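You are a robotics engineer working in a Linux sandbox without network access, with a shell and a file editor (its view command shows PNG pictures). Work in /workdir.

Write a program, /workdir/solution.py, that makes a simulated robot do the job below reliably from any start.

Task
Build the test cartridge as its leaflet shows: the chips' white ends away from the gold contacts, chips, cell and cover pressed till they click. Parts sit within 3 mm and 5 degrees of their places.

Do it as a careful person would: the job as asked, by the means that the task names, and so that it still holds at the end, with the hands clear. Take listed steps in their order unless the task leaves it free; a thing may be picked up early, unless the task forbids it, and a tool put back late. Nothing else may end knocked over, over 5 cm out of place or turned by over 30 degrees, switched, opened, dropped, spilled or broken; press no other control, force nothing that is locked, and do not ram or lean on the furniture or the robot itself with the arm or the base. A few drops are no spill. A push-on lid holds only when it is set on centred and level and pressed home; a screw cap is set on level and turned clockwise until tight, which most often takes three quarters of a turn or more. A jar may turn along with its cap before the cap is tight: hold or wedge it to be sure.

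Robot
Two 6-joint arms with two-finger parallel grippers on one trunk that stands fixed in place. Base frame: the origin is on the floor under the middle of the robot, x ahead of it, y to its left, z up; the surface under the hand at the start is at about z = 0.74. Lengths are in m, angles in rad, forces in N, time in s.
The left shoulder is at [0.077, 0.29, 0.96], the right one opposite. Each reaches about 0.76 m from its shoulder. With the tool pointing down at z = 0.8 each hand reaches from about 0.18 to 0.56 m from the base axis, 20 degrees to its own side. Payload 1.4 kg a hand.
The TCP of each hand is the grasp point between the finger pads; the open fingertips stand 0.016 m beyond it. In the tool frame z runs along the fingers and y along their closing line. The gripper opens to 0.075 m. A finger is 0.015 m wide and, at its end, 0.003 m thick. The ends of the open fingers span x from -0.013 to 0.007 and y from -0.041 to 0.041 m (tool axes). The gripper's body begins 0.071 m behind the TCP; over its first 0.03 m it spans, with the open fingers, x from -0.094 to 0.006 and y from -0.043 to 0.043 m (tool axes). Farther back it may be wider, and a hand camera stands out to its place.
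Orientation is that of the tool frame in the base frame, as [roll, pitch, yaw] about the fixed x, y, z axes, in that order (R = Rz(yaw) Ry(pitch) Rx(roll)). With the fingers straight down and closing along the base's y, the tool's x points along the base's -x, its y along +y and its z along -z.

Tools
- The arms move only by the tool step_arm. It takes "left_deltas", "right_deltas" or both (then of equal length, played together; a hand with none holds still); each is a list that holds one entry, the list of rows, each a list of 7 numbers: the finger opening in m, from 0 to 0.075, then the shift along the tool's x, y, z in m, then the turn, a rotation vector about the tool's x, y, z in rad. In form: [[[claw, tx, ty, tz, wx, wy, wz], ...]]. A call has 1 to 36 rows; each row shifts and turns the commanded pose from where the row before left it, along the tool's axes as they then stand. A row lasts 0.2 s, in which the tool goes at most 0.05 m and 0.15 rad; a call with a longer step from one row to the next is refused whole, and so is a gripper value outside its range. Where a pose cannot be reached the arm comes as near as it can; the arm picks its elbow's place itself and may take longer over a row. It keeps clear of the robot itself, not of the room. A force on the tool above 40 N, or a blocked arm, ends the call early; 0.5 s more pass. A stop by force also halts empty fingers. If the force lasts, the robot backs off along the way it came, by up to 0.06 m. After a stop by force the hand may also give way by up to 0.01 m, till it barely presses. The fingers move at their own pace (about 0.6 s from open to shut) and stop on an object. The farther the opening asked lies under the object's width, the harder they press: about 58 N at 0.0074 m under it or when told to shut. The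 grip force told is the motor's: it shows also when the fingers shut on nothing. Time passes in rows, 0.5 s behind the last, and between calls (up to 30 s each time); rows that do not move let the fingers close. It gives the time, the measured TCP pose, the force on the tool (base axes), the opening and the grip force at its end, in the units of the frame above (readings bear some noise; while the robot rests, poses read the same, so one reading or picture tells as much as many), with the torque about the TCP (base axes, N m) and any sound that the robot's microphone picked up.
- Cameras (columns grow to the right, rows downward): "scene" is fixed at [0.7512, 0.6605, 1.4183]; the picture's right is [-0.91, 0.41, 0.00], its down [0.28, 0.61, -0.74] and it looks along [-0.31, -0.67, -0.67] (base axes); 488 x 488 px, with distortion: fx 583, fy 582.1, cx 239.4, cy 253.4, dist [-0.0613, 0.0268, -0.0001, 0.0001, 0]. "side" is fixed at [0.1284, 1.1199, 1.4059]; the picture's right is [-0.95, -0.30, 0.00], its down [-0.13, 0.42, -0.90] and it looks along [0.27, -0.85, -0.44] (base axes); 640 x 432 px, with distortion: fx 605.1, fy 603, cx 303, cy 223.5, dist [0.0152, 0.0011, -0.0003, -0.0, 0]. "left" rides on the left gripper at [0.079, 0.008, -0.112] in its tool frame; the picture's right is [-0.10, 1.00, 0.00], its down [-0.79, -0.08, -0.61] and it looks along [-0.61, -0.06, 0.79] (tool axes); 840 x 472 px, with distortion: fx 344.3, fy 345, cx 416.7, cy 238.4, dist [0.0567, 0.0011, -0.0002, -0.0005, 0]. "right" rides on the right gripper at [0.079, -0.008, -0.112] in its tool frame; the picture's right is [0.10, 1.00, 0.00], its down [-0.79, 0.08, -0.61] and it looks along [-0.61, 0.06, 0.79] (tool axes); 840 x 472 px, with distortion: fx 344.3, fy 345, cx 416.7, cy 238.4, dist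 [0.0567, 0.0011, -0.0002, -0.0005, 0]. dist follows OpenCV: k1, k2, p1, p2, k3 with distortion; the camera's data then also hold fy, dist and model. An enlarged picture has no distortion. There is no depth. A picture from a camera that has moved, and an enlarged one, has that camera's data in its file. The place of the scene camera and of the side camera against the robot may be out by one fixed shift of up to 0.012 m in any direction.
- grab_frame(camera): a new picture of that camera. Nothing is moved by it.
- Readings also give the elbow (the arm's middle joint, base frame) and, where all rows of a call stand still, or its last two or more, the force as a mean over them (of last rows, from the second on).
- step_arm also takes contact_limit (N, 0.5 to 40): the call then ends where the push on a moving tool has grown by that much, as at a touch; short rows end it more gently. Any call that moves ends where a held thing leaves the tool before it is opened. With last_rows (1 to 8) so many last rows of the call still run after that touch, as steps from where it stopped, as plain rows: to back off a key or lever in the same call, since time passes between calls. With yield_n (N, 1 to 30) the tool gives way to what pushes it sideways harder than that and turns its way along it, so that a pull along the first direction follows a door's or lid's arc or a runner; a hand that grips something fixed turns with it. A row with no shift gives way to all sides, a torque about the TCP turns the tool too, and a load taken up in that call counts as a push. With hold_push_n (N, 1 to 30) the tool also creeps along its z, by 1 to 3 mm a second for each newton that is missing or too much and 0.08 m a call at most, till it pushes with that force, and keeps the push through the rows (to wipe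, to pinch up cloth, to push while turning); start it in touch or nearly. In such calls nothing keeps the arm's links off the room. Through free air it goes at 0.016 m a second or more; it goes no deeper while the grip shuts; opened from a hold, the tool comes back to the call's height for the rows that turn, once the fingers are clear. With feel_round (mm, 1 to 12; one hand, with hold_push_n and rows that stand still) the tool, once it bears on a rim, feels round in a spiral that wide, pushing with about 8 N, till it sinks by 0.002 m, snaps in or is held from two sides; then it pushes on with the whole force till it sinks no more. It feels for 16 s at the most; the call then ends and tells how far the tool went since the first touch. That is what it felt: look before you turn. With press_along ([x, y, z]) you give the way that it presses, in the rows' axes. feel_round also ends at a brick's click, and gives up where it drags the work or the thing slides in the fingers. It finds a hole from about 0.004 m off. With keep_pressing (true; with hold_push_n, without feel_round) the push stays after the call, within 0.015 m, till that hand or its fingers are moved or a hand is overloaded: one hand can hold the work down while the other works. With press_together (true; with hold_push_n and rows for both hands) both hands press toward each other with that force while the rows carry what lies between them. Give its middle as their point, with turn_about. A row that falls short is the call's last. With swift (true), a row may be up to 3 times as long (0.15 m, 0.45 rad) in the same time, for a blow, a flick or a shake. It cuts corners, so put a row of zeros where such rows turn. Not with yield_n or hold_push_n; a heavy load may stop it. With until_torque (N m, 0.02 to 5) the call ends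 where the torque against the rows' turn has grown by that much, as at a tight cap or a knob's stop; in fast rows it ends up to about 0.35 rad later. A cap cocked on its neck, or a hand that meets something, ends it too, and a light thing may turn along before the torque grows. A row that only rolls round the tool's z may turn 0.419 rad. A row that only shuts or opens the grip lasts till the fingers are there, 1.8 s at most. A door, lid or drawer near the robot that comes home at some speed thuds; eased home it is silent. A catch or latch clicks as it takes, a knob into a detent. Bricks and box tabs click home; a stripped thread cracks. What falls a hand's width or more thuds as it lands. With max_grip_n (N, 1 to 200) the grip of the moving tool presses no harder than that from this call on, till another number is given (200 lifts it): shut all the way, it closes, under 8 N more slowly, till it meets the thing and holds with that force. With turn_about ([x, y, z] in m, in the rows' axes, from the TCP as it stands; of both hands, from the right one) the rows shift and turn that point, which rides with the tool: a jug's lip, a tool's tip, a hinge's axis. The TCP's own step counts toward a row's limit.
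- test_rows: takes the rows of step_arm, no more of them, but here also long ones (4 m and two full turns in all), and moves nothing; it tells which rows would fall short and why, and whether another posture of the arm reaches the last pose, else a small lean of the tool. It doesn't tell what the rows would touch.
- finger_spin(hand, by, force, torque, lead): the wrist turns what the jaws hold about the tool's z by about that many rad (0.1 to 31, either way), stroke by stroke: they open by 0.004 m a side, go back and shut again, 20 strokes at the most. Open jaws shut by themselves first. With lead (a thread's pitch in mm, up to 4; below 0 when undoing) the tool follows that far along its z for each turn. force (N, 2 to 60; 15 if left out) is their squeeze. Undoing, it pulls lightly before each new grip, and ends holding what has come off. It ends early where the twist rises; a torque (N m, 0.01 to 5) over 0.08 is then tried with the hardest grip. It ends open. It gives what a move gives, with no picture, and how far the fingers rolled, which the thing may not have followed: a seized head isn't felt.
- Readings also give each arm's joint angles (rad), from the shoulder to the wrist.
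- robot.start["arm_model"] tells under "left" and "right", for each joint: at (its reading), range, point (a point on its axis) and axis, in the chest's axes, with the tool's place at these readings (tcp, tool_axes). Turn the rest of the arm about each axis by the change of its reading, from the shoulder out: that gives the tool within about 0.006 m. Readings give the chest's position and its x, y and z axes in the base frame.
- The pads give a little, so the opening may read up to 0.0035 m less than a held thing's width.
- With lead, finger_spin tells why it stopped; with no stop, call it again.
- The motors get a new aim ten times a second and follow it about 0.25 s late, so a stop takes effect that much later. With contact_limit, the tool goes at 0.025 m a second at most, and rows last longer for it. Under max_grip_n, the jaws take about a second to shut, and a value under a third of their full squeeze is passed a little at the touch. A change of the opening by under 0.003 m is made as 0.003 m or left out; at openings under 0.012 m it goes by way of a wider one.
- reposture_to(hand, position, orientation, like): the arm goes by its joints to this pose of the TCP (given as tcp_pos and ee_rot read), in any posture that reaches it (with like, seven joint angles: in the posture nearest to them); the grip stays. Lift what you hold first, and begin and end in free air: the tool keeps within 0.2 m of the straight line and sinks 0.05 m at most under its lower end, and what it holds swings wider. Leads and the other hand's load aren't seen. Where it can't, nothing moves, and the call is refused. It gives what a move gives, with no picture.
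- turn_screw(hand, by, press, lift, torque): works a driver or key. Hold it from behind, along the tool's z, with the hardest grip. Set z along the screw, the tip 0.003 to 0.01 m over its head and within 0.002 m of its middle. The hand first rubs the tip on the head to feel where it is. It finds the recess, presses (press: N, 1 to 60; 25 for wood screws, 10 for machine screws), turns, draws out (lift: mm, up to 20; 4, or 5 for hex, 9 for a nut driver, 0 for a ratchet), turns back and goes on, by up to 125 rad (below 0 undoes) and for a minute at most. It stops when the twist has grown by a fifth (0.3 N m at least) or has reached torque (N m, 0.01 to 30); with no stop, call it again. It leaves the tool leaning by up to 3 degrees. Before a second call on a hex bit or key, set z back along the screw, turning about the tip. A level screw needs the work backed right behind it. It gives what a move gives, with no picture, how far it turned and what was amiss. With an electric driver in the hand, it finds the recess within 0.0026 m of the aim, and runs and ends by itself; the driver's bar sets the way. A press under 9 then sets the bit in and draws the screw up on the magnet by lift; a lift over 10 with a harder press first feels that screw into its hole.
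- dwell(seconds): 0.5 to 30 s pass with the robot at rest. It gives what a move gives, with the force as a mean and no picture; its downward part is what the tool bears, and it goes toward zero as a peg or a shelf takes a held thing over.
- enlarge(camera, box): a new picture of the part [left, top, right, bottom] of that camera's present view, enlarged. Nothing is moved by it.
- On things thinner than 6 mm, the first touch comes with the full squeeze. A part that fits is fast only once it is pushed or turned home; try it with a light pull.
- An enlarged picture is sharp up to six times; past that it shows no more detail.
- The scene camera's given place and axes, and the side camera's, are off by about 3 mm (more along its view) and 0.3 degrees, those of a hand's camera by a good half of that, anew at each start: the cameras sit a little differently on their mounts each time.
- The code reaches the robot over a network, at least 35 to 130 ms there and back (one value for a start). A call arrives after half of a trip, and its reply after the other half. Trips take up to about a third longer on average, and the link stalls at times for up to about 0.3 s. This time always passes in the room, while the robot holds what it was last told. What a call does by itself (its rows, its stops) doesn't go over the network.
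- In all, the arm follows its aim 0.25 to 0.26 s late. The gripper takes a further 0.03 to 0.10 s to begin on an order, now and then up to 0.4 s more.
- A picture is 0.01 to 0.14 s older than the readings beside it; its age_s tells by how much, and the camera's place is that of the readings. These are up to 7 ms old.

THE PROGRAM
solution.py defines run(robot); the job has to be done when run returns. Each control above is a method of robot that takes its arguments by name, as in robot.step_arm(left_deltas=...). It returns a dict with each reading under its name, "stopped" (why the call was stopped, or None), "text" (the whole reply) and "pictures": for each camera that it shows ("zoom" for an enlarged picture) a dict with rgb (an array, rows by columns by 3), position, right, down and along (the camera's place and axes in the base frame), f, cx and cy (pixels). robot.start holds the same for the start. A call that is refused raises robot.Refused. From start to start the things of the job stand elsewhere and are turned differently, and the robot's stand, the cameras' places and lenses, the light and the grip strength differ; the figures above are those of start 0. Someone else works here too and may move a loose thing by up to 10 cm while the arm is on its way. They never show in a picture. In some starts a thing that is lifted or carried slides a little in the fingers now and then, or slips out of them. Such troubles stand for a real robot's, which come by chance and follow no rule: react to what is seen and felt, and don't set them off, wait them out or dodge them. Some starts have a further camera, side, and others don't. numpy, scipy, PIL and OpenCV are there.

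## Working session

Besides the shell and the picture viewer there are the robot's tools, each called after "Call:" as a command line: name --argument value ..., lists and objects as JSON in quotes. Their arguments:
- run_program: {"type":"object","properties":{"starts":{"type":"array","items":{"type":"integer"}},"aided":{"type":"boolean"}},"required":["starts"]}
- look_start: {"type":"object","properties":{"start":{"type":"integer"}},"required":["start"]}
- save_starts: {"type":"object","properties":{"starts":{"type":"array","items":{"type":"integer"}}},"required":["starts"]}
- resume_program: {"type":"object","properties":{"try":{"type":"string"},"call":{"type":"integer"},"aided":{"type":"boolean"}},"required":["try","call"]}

Start 0 reads:
time_s: 0.0
left_tcp_pos: [0.3098, 0.1243, 0.9646]
left_ee_rot: [-3.136, 0.0, 3.14]
left_wrist_force: [-0.4, 0.8, 0.0]
left_ft_torque: [0.03, 0.02, -0.05]
left_gripper_width: 0.0749
left_grip_force: 0.1
left_joint angles: [0.538, 0.267, 0.0, 1.583, 1.29, 1.566, 0.534]
left_elbow: [0.137, 0.2539, 1.215]
right_tcp_pos: [0.3007, -0.1462, 0.9642]
right_ee_rot: [3.138, 0.001, -3.14]
right_wrist_force: [-0.8, 0.0, -0.1]
right_ft_torque: [0.03, -0.01, 0.05]
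right_gripper_width: 0.0749
right_grip_force: 0.0
right_joint angles: [0.494, 0.194, 0.0, 1.674, 1.271, 1.567, 0.492]
right_elbow: [0.1221, -0.2662, 1.2191]
chest position: [0.0003, -0.0002, 0.9602]
chest axes: [[1.0, 0.0, 0.0], [0.0, 1.0, 0.0], [0.0, 0.0, 1.0]]
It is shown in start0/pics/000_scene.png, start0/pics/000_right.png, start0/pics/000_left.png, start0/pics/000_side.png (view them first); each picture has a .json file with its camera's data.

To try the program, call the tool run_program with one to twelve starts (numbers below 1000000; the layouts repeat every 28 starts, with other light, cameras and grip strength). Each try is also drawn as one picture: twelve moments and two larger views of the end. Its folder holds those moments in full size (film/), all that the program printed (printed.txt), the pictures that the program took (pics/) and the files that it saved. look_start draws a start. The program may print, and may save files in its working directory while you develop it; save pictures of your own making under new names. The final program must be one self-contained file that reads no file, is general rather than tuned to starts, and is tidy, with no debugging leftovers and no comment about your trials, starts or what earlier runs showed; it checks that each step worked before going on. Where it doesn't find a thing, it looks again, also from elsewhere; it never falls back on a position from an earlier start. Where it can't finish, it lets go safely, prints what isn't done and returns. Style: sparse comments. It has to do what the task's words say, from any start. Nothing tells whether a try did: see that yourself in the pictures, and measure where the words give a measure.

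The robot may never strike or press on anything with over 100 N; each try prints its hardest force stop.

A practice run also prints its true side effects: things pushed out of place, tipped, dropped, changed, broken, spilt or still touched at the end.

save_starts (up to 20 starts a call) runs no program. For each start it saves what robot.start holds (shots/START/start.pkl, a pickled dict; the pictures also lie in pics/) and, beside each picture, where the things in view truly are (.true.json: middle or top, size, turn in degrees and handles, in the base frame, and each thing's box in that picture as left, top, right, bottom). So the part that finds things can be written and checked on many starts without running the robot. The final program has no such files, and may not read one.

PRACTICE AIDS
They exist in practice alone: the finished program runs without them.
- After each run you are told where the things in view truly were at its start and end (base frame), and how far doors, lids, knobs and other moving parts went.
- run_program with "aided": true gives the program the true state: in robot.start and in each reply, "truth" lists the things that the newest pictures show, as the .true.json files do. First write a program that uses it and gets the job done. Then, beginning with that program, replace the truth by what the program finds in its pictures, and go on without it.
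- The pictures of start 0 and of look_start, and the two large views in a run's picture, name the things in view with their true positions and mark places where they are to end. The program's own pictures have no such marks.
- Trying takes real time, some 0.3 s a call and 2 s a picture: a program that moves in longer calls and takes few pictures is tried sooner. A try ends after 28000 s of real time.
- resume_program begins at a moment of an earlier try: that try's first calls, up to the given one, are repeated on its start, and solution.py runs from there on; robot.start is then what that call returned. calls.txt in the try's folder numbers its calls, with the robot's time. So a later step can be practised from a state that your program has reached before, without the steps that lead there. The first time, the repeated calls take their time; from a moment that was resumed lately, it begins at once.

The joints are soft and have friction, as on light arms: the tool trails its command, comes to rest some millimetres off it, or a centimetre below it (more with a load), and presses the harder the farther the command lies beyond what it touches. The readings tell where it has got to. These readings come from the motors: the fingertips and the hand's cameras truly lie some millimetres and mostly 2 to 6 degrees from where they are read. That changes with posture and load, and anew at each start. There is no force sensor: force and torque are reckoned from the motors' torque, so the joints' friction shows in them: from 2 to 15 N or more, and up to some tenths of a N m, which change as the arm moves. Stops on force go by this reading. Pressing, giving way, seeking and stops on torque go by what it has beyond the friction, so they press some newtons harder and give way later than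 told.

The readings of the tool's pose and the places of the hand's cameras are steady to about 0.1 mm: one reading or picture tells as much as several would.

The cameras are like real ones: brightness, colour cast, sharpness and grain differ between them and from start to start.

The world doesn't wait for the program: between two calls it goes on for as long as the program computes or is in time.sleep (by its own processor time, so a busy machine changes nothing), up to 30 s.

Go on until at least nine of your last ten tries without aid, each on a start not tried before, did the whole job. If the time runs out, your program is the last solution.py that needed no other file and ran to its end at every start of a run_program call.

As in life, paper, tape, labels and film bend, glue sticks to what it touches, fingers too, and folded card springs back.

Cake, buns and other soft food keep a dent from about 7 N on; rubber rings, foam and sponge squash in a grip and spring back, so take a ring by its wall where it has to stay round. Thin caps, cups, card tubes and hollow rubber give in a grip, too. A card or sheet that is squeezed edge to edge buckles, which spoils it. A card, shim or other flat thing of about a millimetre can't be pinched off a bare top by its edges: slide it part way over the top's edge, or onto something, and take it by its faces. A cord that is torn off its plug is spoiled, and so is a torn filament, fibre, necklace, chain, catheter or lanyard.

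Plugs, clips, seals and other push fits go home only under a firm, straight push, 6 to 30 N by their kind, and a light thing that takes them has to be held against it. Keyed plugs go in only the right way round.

```bash
cd /workdir; ls -laR . | head -60; for f in start0/pics/*.json; do echo $f; cat $f; echo; done; nproc; python3 -V
```

```text
.:
total 16
drwxr-xr-x  4 agent agent 4096 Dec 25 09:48 .
drwxr-xr-x 22 root  root  4096 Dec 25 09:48 ..
drwxr-xr-x  2 agent agent 4096 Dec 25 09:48 pics
drwxr-xr-x  3 agent agent 4096 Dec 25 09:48 start0

./pics:
total 8
drwxr-xr-x 2 agent agent 4096 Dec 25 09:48 .
drwxr-xr-x 4 agent agent 4096 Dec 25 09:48 ..

./start0:
total 12
drwxr-xr-x 3 agent agent 4096 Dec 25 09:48 .
drwxr-xr-x 4 agent agent 4096 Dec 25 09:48 ..
drwxr-xr-x 2 agent agent 4096 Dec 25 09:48 pics

./start0/pics:
total 1748
drwxr-xr-x 2 agent agent   4096 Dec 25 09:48 .
drwxr-xr-x 3 agent agent   4096 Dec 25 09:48 ..
-rw-r--r-- 1 agent agent    277 Jan  1  1970 000_left.json
-rw-r--r-- 1 agent agent 428857 Jan  1  1970 000_left.png
-rw-r--r-- 1 agent agent    277 Jan  1  1970 000_right.json
-rw-r--r-- 1 agent agent 530605 Jan  1  1970 000_right.png
-rw-r--r-- 1 agent agent    276 Jan  1  1970 000_scene.json
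-rw-r--r-- 1 agent agent 364840 Jan  1  1970 000_scene.png
-rw-r--r-- 1 agent agent    274 Jan  1  1970 000_side.json
-rw-r--r-- 1 agent agent 432722 Jan  1  1970 000_side.png
start0/pics/000_left.json
{"position": [0.2316, 0.134, 1.0773], "right": [0.0998, 0.995, -0.0058], "down": [0.7867, -0.0753, 0.6127], "along": [0.6092, -0.0658, -0.7903], "f": 344.3, "cx": 416.7, "cy": 238.4, "fy": 345.0, "dist": [0.0567, 0.0011, -0.0002, -0.0005, 0], "model": "radial", "age_s": 0.014}
start0/pics/000_right.json
{"position": [0.2221, -0.1544, 1.0768], "right": [-0.099, 0.9951, 0.0038], "down": [0.7859, 0.0759, 0.6137], "along": [0.6105, 0.0637, -0.7895], "f": 344.3, "cx": 416.7, "cy": 238.4, "fy": 345.0, "dist": [0.0567, 0.0011, -0.0002, -0.0005, 0], "model": "radial", "age_s": 0.015}
start0/pics/000_scene.json
{"position": [0.7512, 0.6605, 1.4183], "right": [-0.9099, 0.4147, 0.0], "down": [0.2787, 0.6115, -0.7405], "along": [-0.3071, -0.6738, -0.672], "f": 583.0, "cx": 239.4, "cy": 253.4, "fy": 582.1, "dist": [-0.0613, 0.0268, -0.0001, 0.0001, 0], "model": "radial", "age_s": 0.033}
start0/pics/000_side.json
{"position": [0.1284, 1.1199, 1.4059], "right": [-0.9531, -0.3026, 0.0], "down": [-0.1338, 0.4215, -0.8969], "along": [0.2714, -0.8548, -0.4423], "f": 605.1, "cx": 303.0, "cy": 223.5, "fy": 603.0, "dist": [0.0152, 0.0011, -0.0003, -0.0, 0], "model": "radial", "age_s": 0.02}
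2
Python 3.13.15
```

View /workdir/start0/pics/000_scene.png

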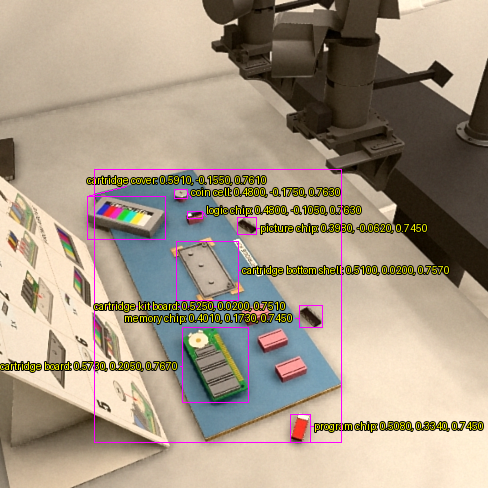

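View /workdir/start0/pics/000_right.png

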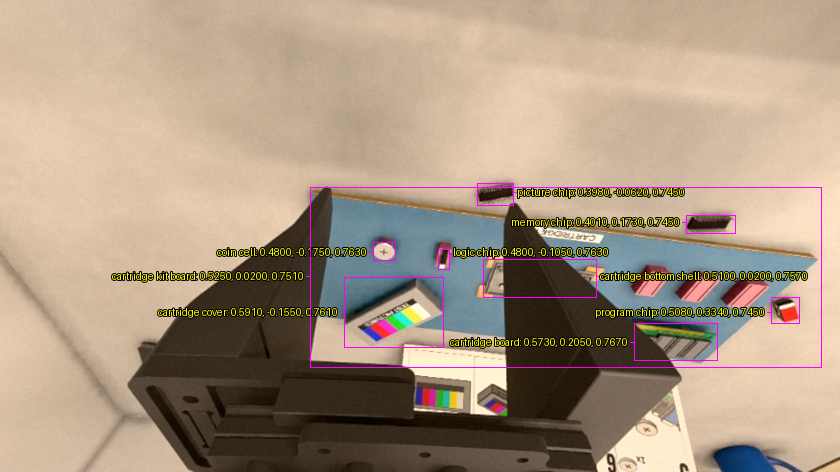

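View /workdir/start0/pics/000_left.png

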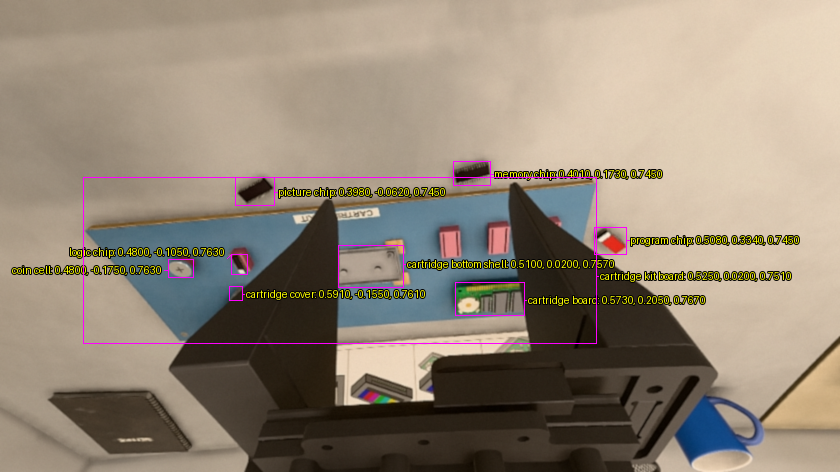

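View /workdir/start0/pics/000_side.png

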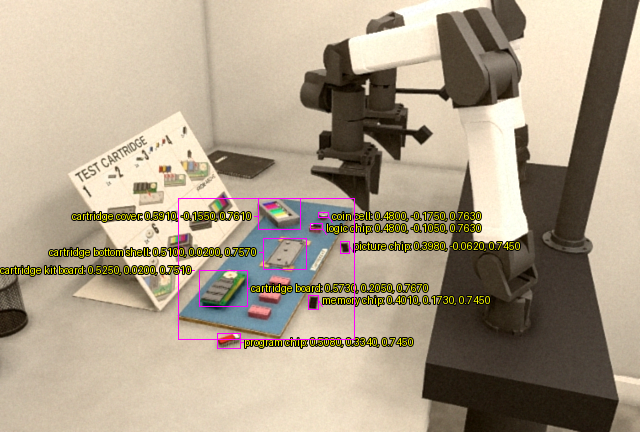

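Call:
save_starts --starts '[0,1,2,3,4,5,6,7,8,9,10,11,12,13,14,15,16,17,18,19]'

```text
shots/0: start.pkl, pics/000_scene.true.json, pics/000_right.true.json, pics/000_left.true.json, pics/000_side.true.json
shots/1: start.pkl, pics/000_scene.true.json, pics/000_right.true.json, pics/000_left.true.json, pics/000_side.true.json
shots/2: start.pkl, pics/000_scene.true.json, pics/000_right.true.json, pics/000_left.true.json, pics/000_side.true.json
shots/3: start.pkl, pics/000_scene.true.json, pics/000_right.true.json, pics/000_left.true.json, pics/000_side.true.json
shots/4: start.pkl, pics/000_scene.true.json, pics/000_right.true.json, pics/000_left.true.json, pics/000_side.true.json
shots/5: start.pkl, pics/000_scene.true.json, pics/000_right.true.json, pics/000_left.true.json, pics/000_side.true.json
shots/6: start.pkl, pics/000_scene.true.json, pics/000_right.true.json, pics/000_left.true.json, pics/000_side.true.json
shots/7: start.pkl, pics/000_scene.true.json, pics/000_right.true.json, pics/000_left.true.json, pics/000_side.true.json
shots/8: start.pkl, pics/000_scene.true.json, pics/000_right.true.json, pics/000_left.true.json, pics/000_side.true.json
shots/9: start.pkl, pics/000_scene.true.json, pics/000_right.true.json, pics/000_left.true.json, pics/000_side.true.json
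shots/10: start.pkl, pics/000_scene.true.json, pics/000_right.true.json, pics/000_left.true.json, pics/000_side.true.json
shots/11: start.pkl, pics/000_scene.true.json, pics/000_right.true.json, pics/000_left.true.json, pics/000_side.true.json
shots/12: start.pkl, pics/000_scene.true.json, pics/000_right.true.json, pics/000_left.true.json, pics/000_side.true.json
shots/13: start.pkl, pics/000_scene.true.json, pics/000_right.true.json, pics/000_left.true.json, pics/000_side.true.json
shots/14: start.pkl, pics/000_scene.true.json, pics/000_right.true.json, pics/000_left.true.json, pics/000_side.true.json
shots/15: start.pkl, pics/000_scene.true.json, pics/000_right.true.json, pics/000_left.true.json, pics/000_side.true.json
shots/16: start.pkl, pics/000_scene.true.json, pics/000_right.true.json, pics/000_left.true.json, pics/000_side.true.json
shots/17: start.pkl, pics/000_scene.true.json, pics/000_right.true.json, pics/000_left.true.json, pics/000_side.true.json
shots/18: start.pkl, pics/000_scene.true.json, pics/000_right.true.json, pics/000_left.true.json, pics/000_side.true.json
shots/19: start.pkl, pics/000_scene.true.json, pics/000_right.true.json, pics/000_left.true.json, pics/000_side.true.json
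```

Call:
save_starts --starts '[20,21,22,23,24,25,26,27,28,29,30,31,32,33,34,35,36,37,38,39]'

```text
shots/20: start.pkl, pics/000_scene.true.json, pics/000_right.true.json, pics/000_left.true.json, pics/000_side.true.json
shots/21: start.pkl, pics/000_scene.true.json, pics/000_right.true.json, pics/000_left.true.json, pics/000_side.true.json
shots/22: start.pkl, pics/000_scene.true.json, pics/000_right.true.json, pics/000_left.true.json, pics/000_side.true.json
shots/23: start.pkl, pics/000_scene.true.json, pics/000_right.true.json, pics/000_left.true.json, pics/000_side.true.json
shots/24: start.pkl, pics/000_scene.true.json, pics/000_right.true.json, pics/000_left.true.json, pics/000_side.true.json
shots/25: start.pkl, pics/000_scene.true.json, pics/000_right.true.json, pics/000_left.true.json, pics/000_side.true.json
shots/26: start.pkl, pics/000_scene.true.json, pics/000_right.true.json, pics/000_left.true.json, pics/000_side.true.json
shots/27: start.pkl, pics/000_scene.true.json, pics/000_right.true.json, pics/000_left.true.json, pics/000_side.true.json
shots/28: start.pkl, pics/000_scene.true.json, pics/000_right.true.json, pics/000_left.true.json, pics/000_side.true.json
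shots/29: start.pkl, pics/000_scene.true.json, pics/000_right.true.json, pics/000_left.true.json, pics/000_side.true.json
shots/30: start.pkl, pics/000_scene.true.json, pics/000_right.true.json, pics/000_left.true.json, pics/000_side.true.json
shots/31: start.pkl, pics/000_scene.true.json, pics/000_right.true.json, pics/000_left.true.json, pics/000_side.true.json
shots/32: start.pkl, pics/000_scene.true.json, pics/000_right.true.json, pics/000_left.true.json, pics/000_side.true.json
shots/33: start.pkl, pics/000_scene.true.json, pics/000_right.true.json, pics/000_left.true.json, pics/000_side.true.json
shots/34: start.pkl, pics/000_scene.true.json, pics/000_right.true.json, pics/000_left.true.json, pics/000_side.true.json
shots/35: start.pkl, pics/000_scene.true.json, pics/000_right.true.json, pics/000_left.true.json, pics/000_side.true.json
shots/36: start.pkl, pics/000_scene.true.json, pics/000_right.true.json, pics/000_left.true.json, pics/000_side.true.json
shots/37: start.pkl, pics/000_scene.true.json, pics/000_right.true.json, pics/000_left.true.json, pics/000_side.true.json
shots/38: start.pkl, pics/000_scene.true.json, pics/000_right.true.json, pics/000_left.true.json, pics/000_side.true.json
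shots/39: start.pkl, pics/000_scene.true.json, pics/000_right.true.json, pics/000_left.true.json, pics/000_side.true.json
```

```bash
cd /workdir; ls -R shots/0; cat shots/0/pics/000_scene.true.json; echo; python3 -c "
import pickle
d=pickle.load(open('shots/0/start.pkl','rb'))
for k,v in d.items():
    if k=='pictures':
        for c,p in v.items(): print(c,{a:(b.shape if a=='rgb' else b) for a,b in p.items()})
    else: print(k,':',v)
"; pip list 2>/dev/null; free -g
```

```text
shots/0:
pics
start.pkl

shots/0/pics:
000_left.json
000_left.png
000_left.true.json
000_right.json
000_right.png
000_right.true.json
000_scene.json
000_scene.png
000_scene.true.json
000_side.json
000_side.png
000_side.true.json
{"time_s": 0.0, "things": [{"name": "cartridge board", "centre": [0.573, 0.205, 0.767], "size": [0.116, 0.05, 0.008], "yaw": -90.0, "tilt": 0, "foot_top_z": [0.763, 0.771], "box": [182, 327, 248, 402]}, {"name": "program chip", "centre": [0.508, 0.334, 0.745], "size": [0.016, 0.037, 0.01], "yaw": 136.0, "tilt": 0, "foot_top_z": [0.74, 0.75], "box": [290, 414, 310, 442]}, {"name": "picture chip", "centre": [0.398, -0.062, 0.745], "size": [0.016, 0.037, 0.01], "yaw": -159.0, "tilt": 180, "foot_top_z": [0.74, 0.75], "box": [237, 217, 256, 234]}, {"name": "memory chip", "centre": [0.401, 0.173, 0.745], "size": [0.016, 0.037, 0.01], "yaw": 10.0, "tilt": 180, "foot_top_z": [0.74, 0.75], "box": [299, 305, 322, 327]}, {"name": "logic chip", "centre": [0.48, -0.105, 0.763], "size": [0.008, 0.026, 0.01], "yaw": -90.0, "tilt": 0, "foot_top_z": [0.758, 0.768], "box": [187, 211, 202, 218]}, {"name": "coin cell", "centre": [0.48, -0.175, 0.763], "size": [0.024, 0.024, 0.005], "yaw": -90.0, "tilt": 0, "foot_top_z": [0.761, 0.766], "box": [174, 189, 187, 198]}, {"name": "cartridge cover",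 "centre": [0.591, -0.155, 0.761], "size": [0.124, 0.058, 0.02], "yaw": -45.0, "tilt": 0, "foot_top_z": [0.751, 0.77], "box": [87, 196, 165, 239]}, {"name": "cartridge bottom shell", "centre": [0.51, 0.02, 0.757], "size": [0.124, 0.058, 0.013], "yaw": -90.0, "tilt": 0, "foot_top_z": [0.751, 0.764], "box": [176, 241, 238, 300]}, {"name": "cartridge kit board", "centre": [0.525, 0.02, 0.751], "size": [0.56, 0.2, 0.023], "yaw": -90.0, "tilt": 0, "foot_top_z": [0.74, 0.763], "box": [94, 169, 341, 442]}]}
stopped : None
text : time_s: 0.0
left_tcp_pos: [0.3098, 0.1243, 0.9646]
left_ee_rot: [-3.136, 0.0, 3.14]
left_wrist_force: [-0.4, 0.8, 0.0]
left_ft_torque: [0.03, 0.02, -0.05]
left_gripper_width: 0.0749
left_grip_force: 0.1
left_joint angles: [0.538, 0.267, 0.0, 1.583, 1.29, 1.566, 0.534]
left_elbow: [0.137, 0.2539, 1.215]
right_tcp_pos: [0.3007, -0.1462, 0.9642]
right_ee_rot: [3.138, 0.001, -3.14]
right_wrist_force: [-0.8, 0.0, -0.1]
right_ft_torque: [0.03, -0.01, 0.05]
right_gripper_width: 0.0749
right_grip_force: 0.0
right_joint angles: [0.494, 0.194, 0.0, 1.674, 1.271, 1.567, 0.492]
right_elbow: [0.1221, -0.2662, 1.2191]
chest position: [0.0003, -0.0002, 0.9602]
chest axes: [[1.0, 0.0, 0.0], [0.0, 1.0, 0.0], [0.0, 0.0, 1.0]]
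time_s : 0.0
left_tcp_pos : [0.3098, 0.1243, 0.9646]
left_ee_rot : [-3.136, 0.0, 3.14]
left_wrist_force : [-0.4, 0.8, 0.0]
left_ft_torque : [0.03, 0.02, -0.05]
left_gripper_width : 0.0749
left_grip_force : 0.1
left_joint angles : [0.538, 0.267, 0.0, 1.583, 1.29, 1.566, 0.534]
left_elbow : [0.137, 0.2539, 1.215]
right_tcp_pos : [0.3007, -0.1462, 0.9642]
right_ee_rot : [3.138, 0.001, -3.14]
right_wrist_force : [-0.8, 0.0, -0.1]
right_ft_torque : [0.03, -0.01, 0.05]
right_gripper_width : 0.0749
right_grip_force : 0.0
right_joint angles : [0.494, 0.194, 0.0, 1.674, 1.271, 1.567, 0.492]
right_elbow : [0.1221, -0.2662, 1.2191]
chest position : [0.0003, -0.0002, 0.9602]
chest axes : [[1.0, 0.0, 0.0], [0.0, 1.0, 0.0], [0.0, 0.0, 1.0]]
scene {'position': array([0.7512, 0.6605, 1.4183]), 'right': array([-0.9099,  0.4147,  0.    ]), 'down': array([ 0.2787,  0.6115, -0.7405]), 'along': array([-0.3071, -0.6738, -0.672 ]), 'f': 583.0, 'cx': 239.4, 'cy': 253.4, 'fy': 582.1, 'dist': array([-0.0613,  0.0268, -0.0001,  0.0001,  0.    ]), 'model': 'radial', 'age_s': 0.033, 'rgb': (488, 488, 3)}
right {'position': array([ 0.2221, -0.1544,  1.0768]), 'right': array([-0.099 ,  0.9951,  0.0038]), 'down': array([0.7859, 0.0759, 0.6137]), 'along': array([ 0.6105,  0.0637, -0.7895]), 'f': 344.3, 'cx': 416.7, 'cy': 238.4, 'fy': 345.0, 'dist': array([ 0.0567,  0.0011, -0.0002, -0.0005,  0.    ]), 'model': 'radial', 'age_s': 0.015, 'rgb': (472, 840, 3)}
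left {'position': array([0.2316, 0.134 , 1.0773]), 'right': array([ 0.0998,  0.995 , -0.0058]), 'down': array([ 0.7867, -0.0753,  0.6127]), 'along': array([ 0.6092, -0.0658, -0.7903]), 'f': 344.3, 'cx': 416.7, 'cy': 238.4, 'fy': 345.0, 'dist': array([ 0.0567,  0.0011, -0.0002, -0.0005,  0.    ]), 'model': 'radial', 'age_s': 0.014, 'rgb': (472, 840, 3)}
side {'position': array([0.1284, 1.1199, 1.4059]), 'right': array([-0.9531, -0.3026,  0.    ]), 'down': array([-0.1338,  0.4215, -0.8969]), 'along': array([ 0.2714, -0.8548, -0.4423]), 'f': 605.1, 'cx': 303.0, 'cy': 223.5, 'fy': 603.0, 'dist': array([ 0.0152,  0.0011, -0.0003, -0.    ,  0.    ]), 'model': 'radial', 'age_s': 0.02, 'rgb': (432, 640, 3)}
arm_model : {'left': {'at': [0.53704, 0.26756, 0.0, 1.58249, 1.28893, 1.56608, 0.53459], 'range': [[-2.58309, 3.01942], [-1.53589, 2.05949], [0.0, 0.0], [0.03491, 3.05433], [-1.53589, 1.53589], [0.03491, 3.10669], [-2.05949, 2.05949]], 'point': [[0.06, 0.3, -0.0409], [0.0772, 0.2897, 0.0], [0.0772, 0.2897, 0.0], [0.1371, 0.254, 0.2546], [0.3537, 0.1251, 0.2448], [0.3878, 0.1048, 0.1709], [0.3539, 0.1248, 0.1355]], 'axis': [[0.0, 0.0, -1.0], [0.5116, 0.8592, 0.0], [0.0, 0.0, 0.0], [0.5116, 0.8592, 0.0], [0.5116, 0.8592, 0.0], [0.8592, -0.5116, 0.0026], [0.0002, 0.0054, 1.0]], 'slides': [False, False, False, False, False, False, False], 'tcp': [0.3098, 0.1242, 0.0045], 'tool_axes': [[-1.0, 0.0026, 0.0002], [0.0026, 1.0, -0.0054], [-0.0002, -0.0054, -1.0]]}, 'right': {'at': [0.49428, 0.19443, 0.0, 1.67377, 1.2699, 1.56765, 0.49288], 'range': [[-2.58309, 3.01942], [-1.53589, 2.05949], [0.0, 0.0], [0.03491, 3.05433], [-1.53589, 1.53589], [0.03491, 3.10669], [-2.05949, 2.05949]], 'point': [[0.06, -0.3, -0.0409], [0.0776, -0.2905, 0.0], [0.0776, -0.2905, 0.0], [0.1225, -0.2663, 0.259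], [0.3442, -0.1468, 0.2446], [0.3792, -0.128, 0.1707], [0.3445, -0.1466, 0.1353]], 'axis': [[0.0, 0.0, 1.0], [-0.4744, 0.8803, 0.0], [0.0, 0.0, 0.0], [-0.4744, 0.8803, 0.0], [-0.4744, 0.8803, 0.0], [-0.8803, -0.4744, -0.0034], [0.0015, 0.0043, -1.0]], 'slides': [False, False, False, False, False, False, False], 'tcp': [0.3007, -0.1461, 0.0042], 'tool_axes': [[-1.0, -0.0013, -0.0015], [-0.0013, 1.0, 0.0043], [0.0015, 0.0043, -1.0]]}}
               total        used        free      shared  buff/cache   available
Mem:               3           0           3           0           0           3
Swap:              0           0           0
```

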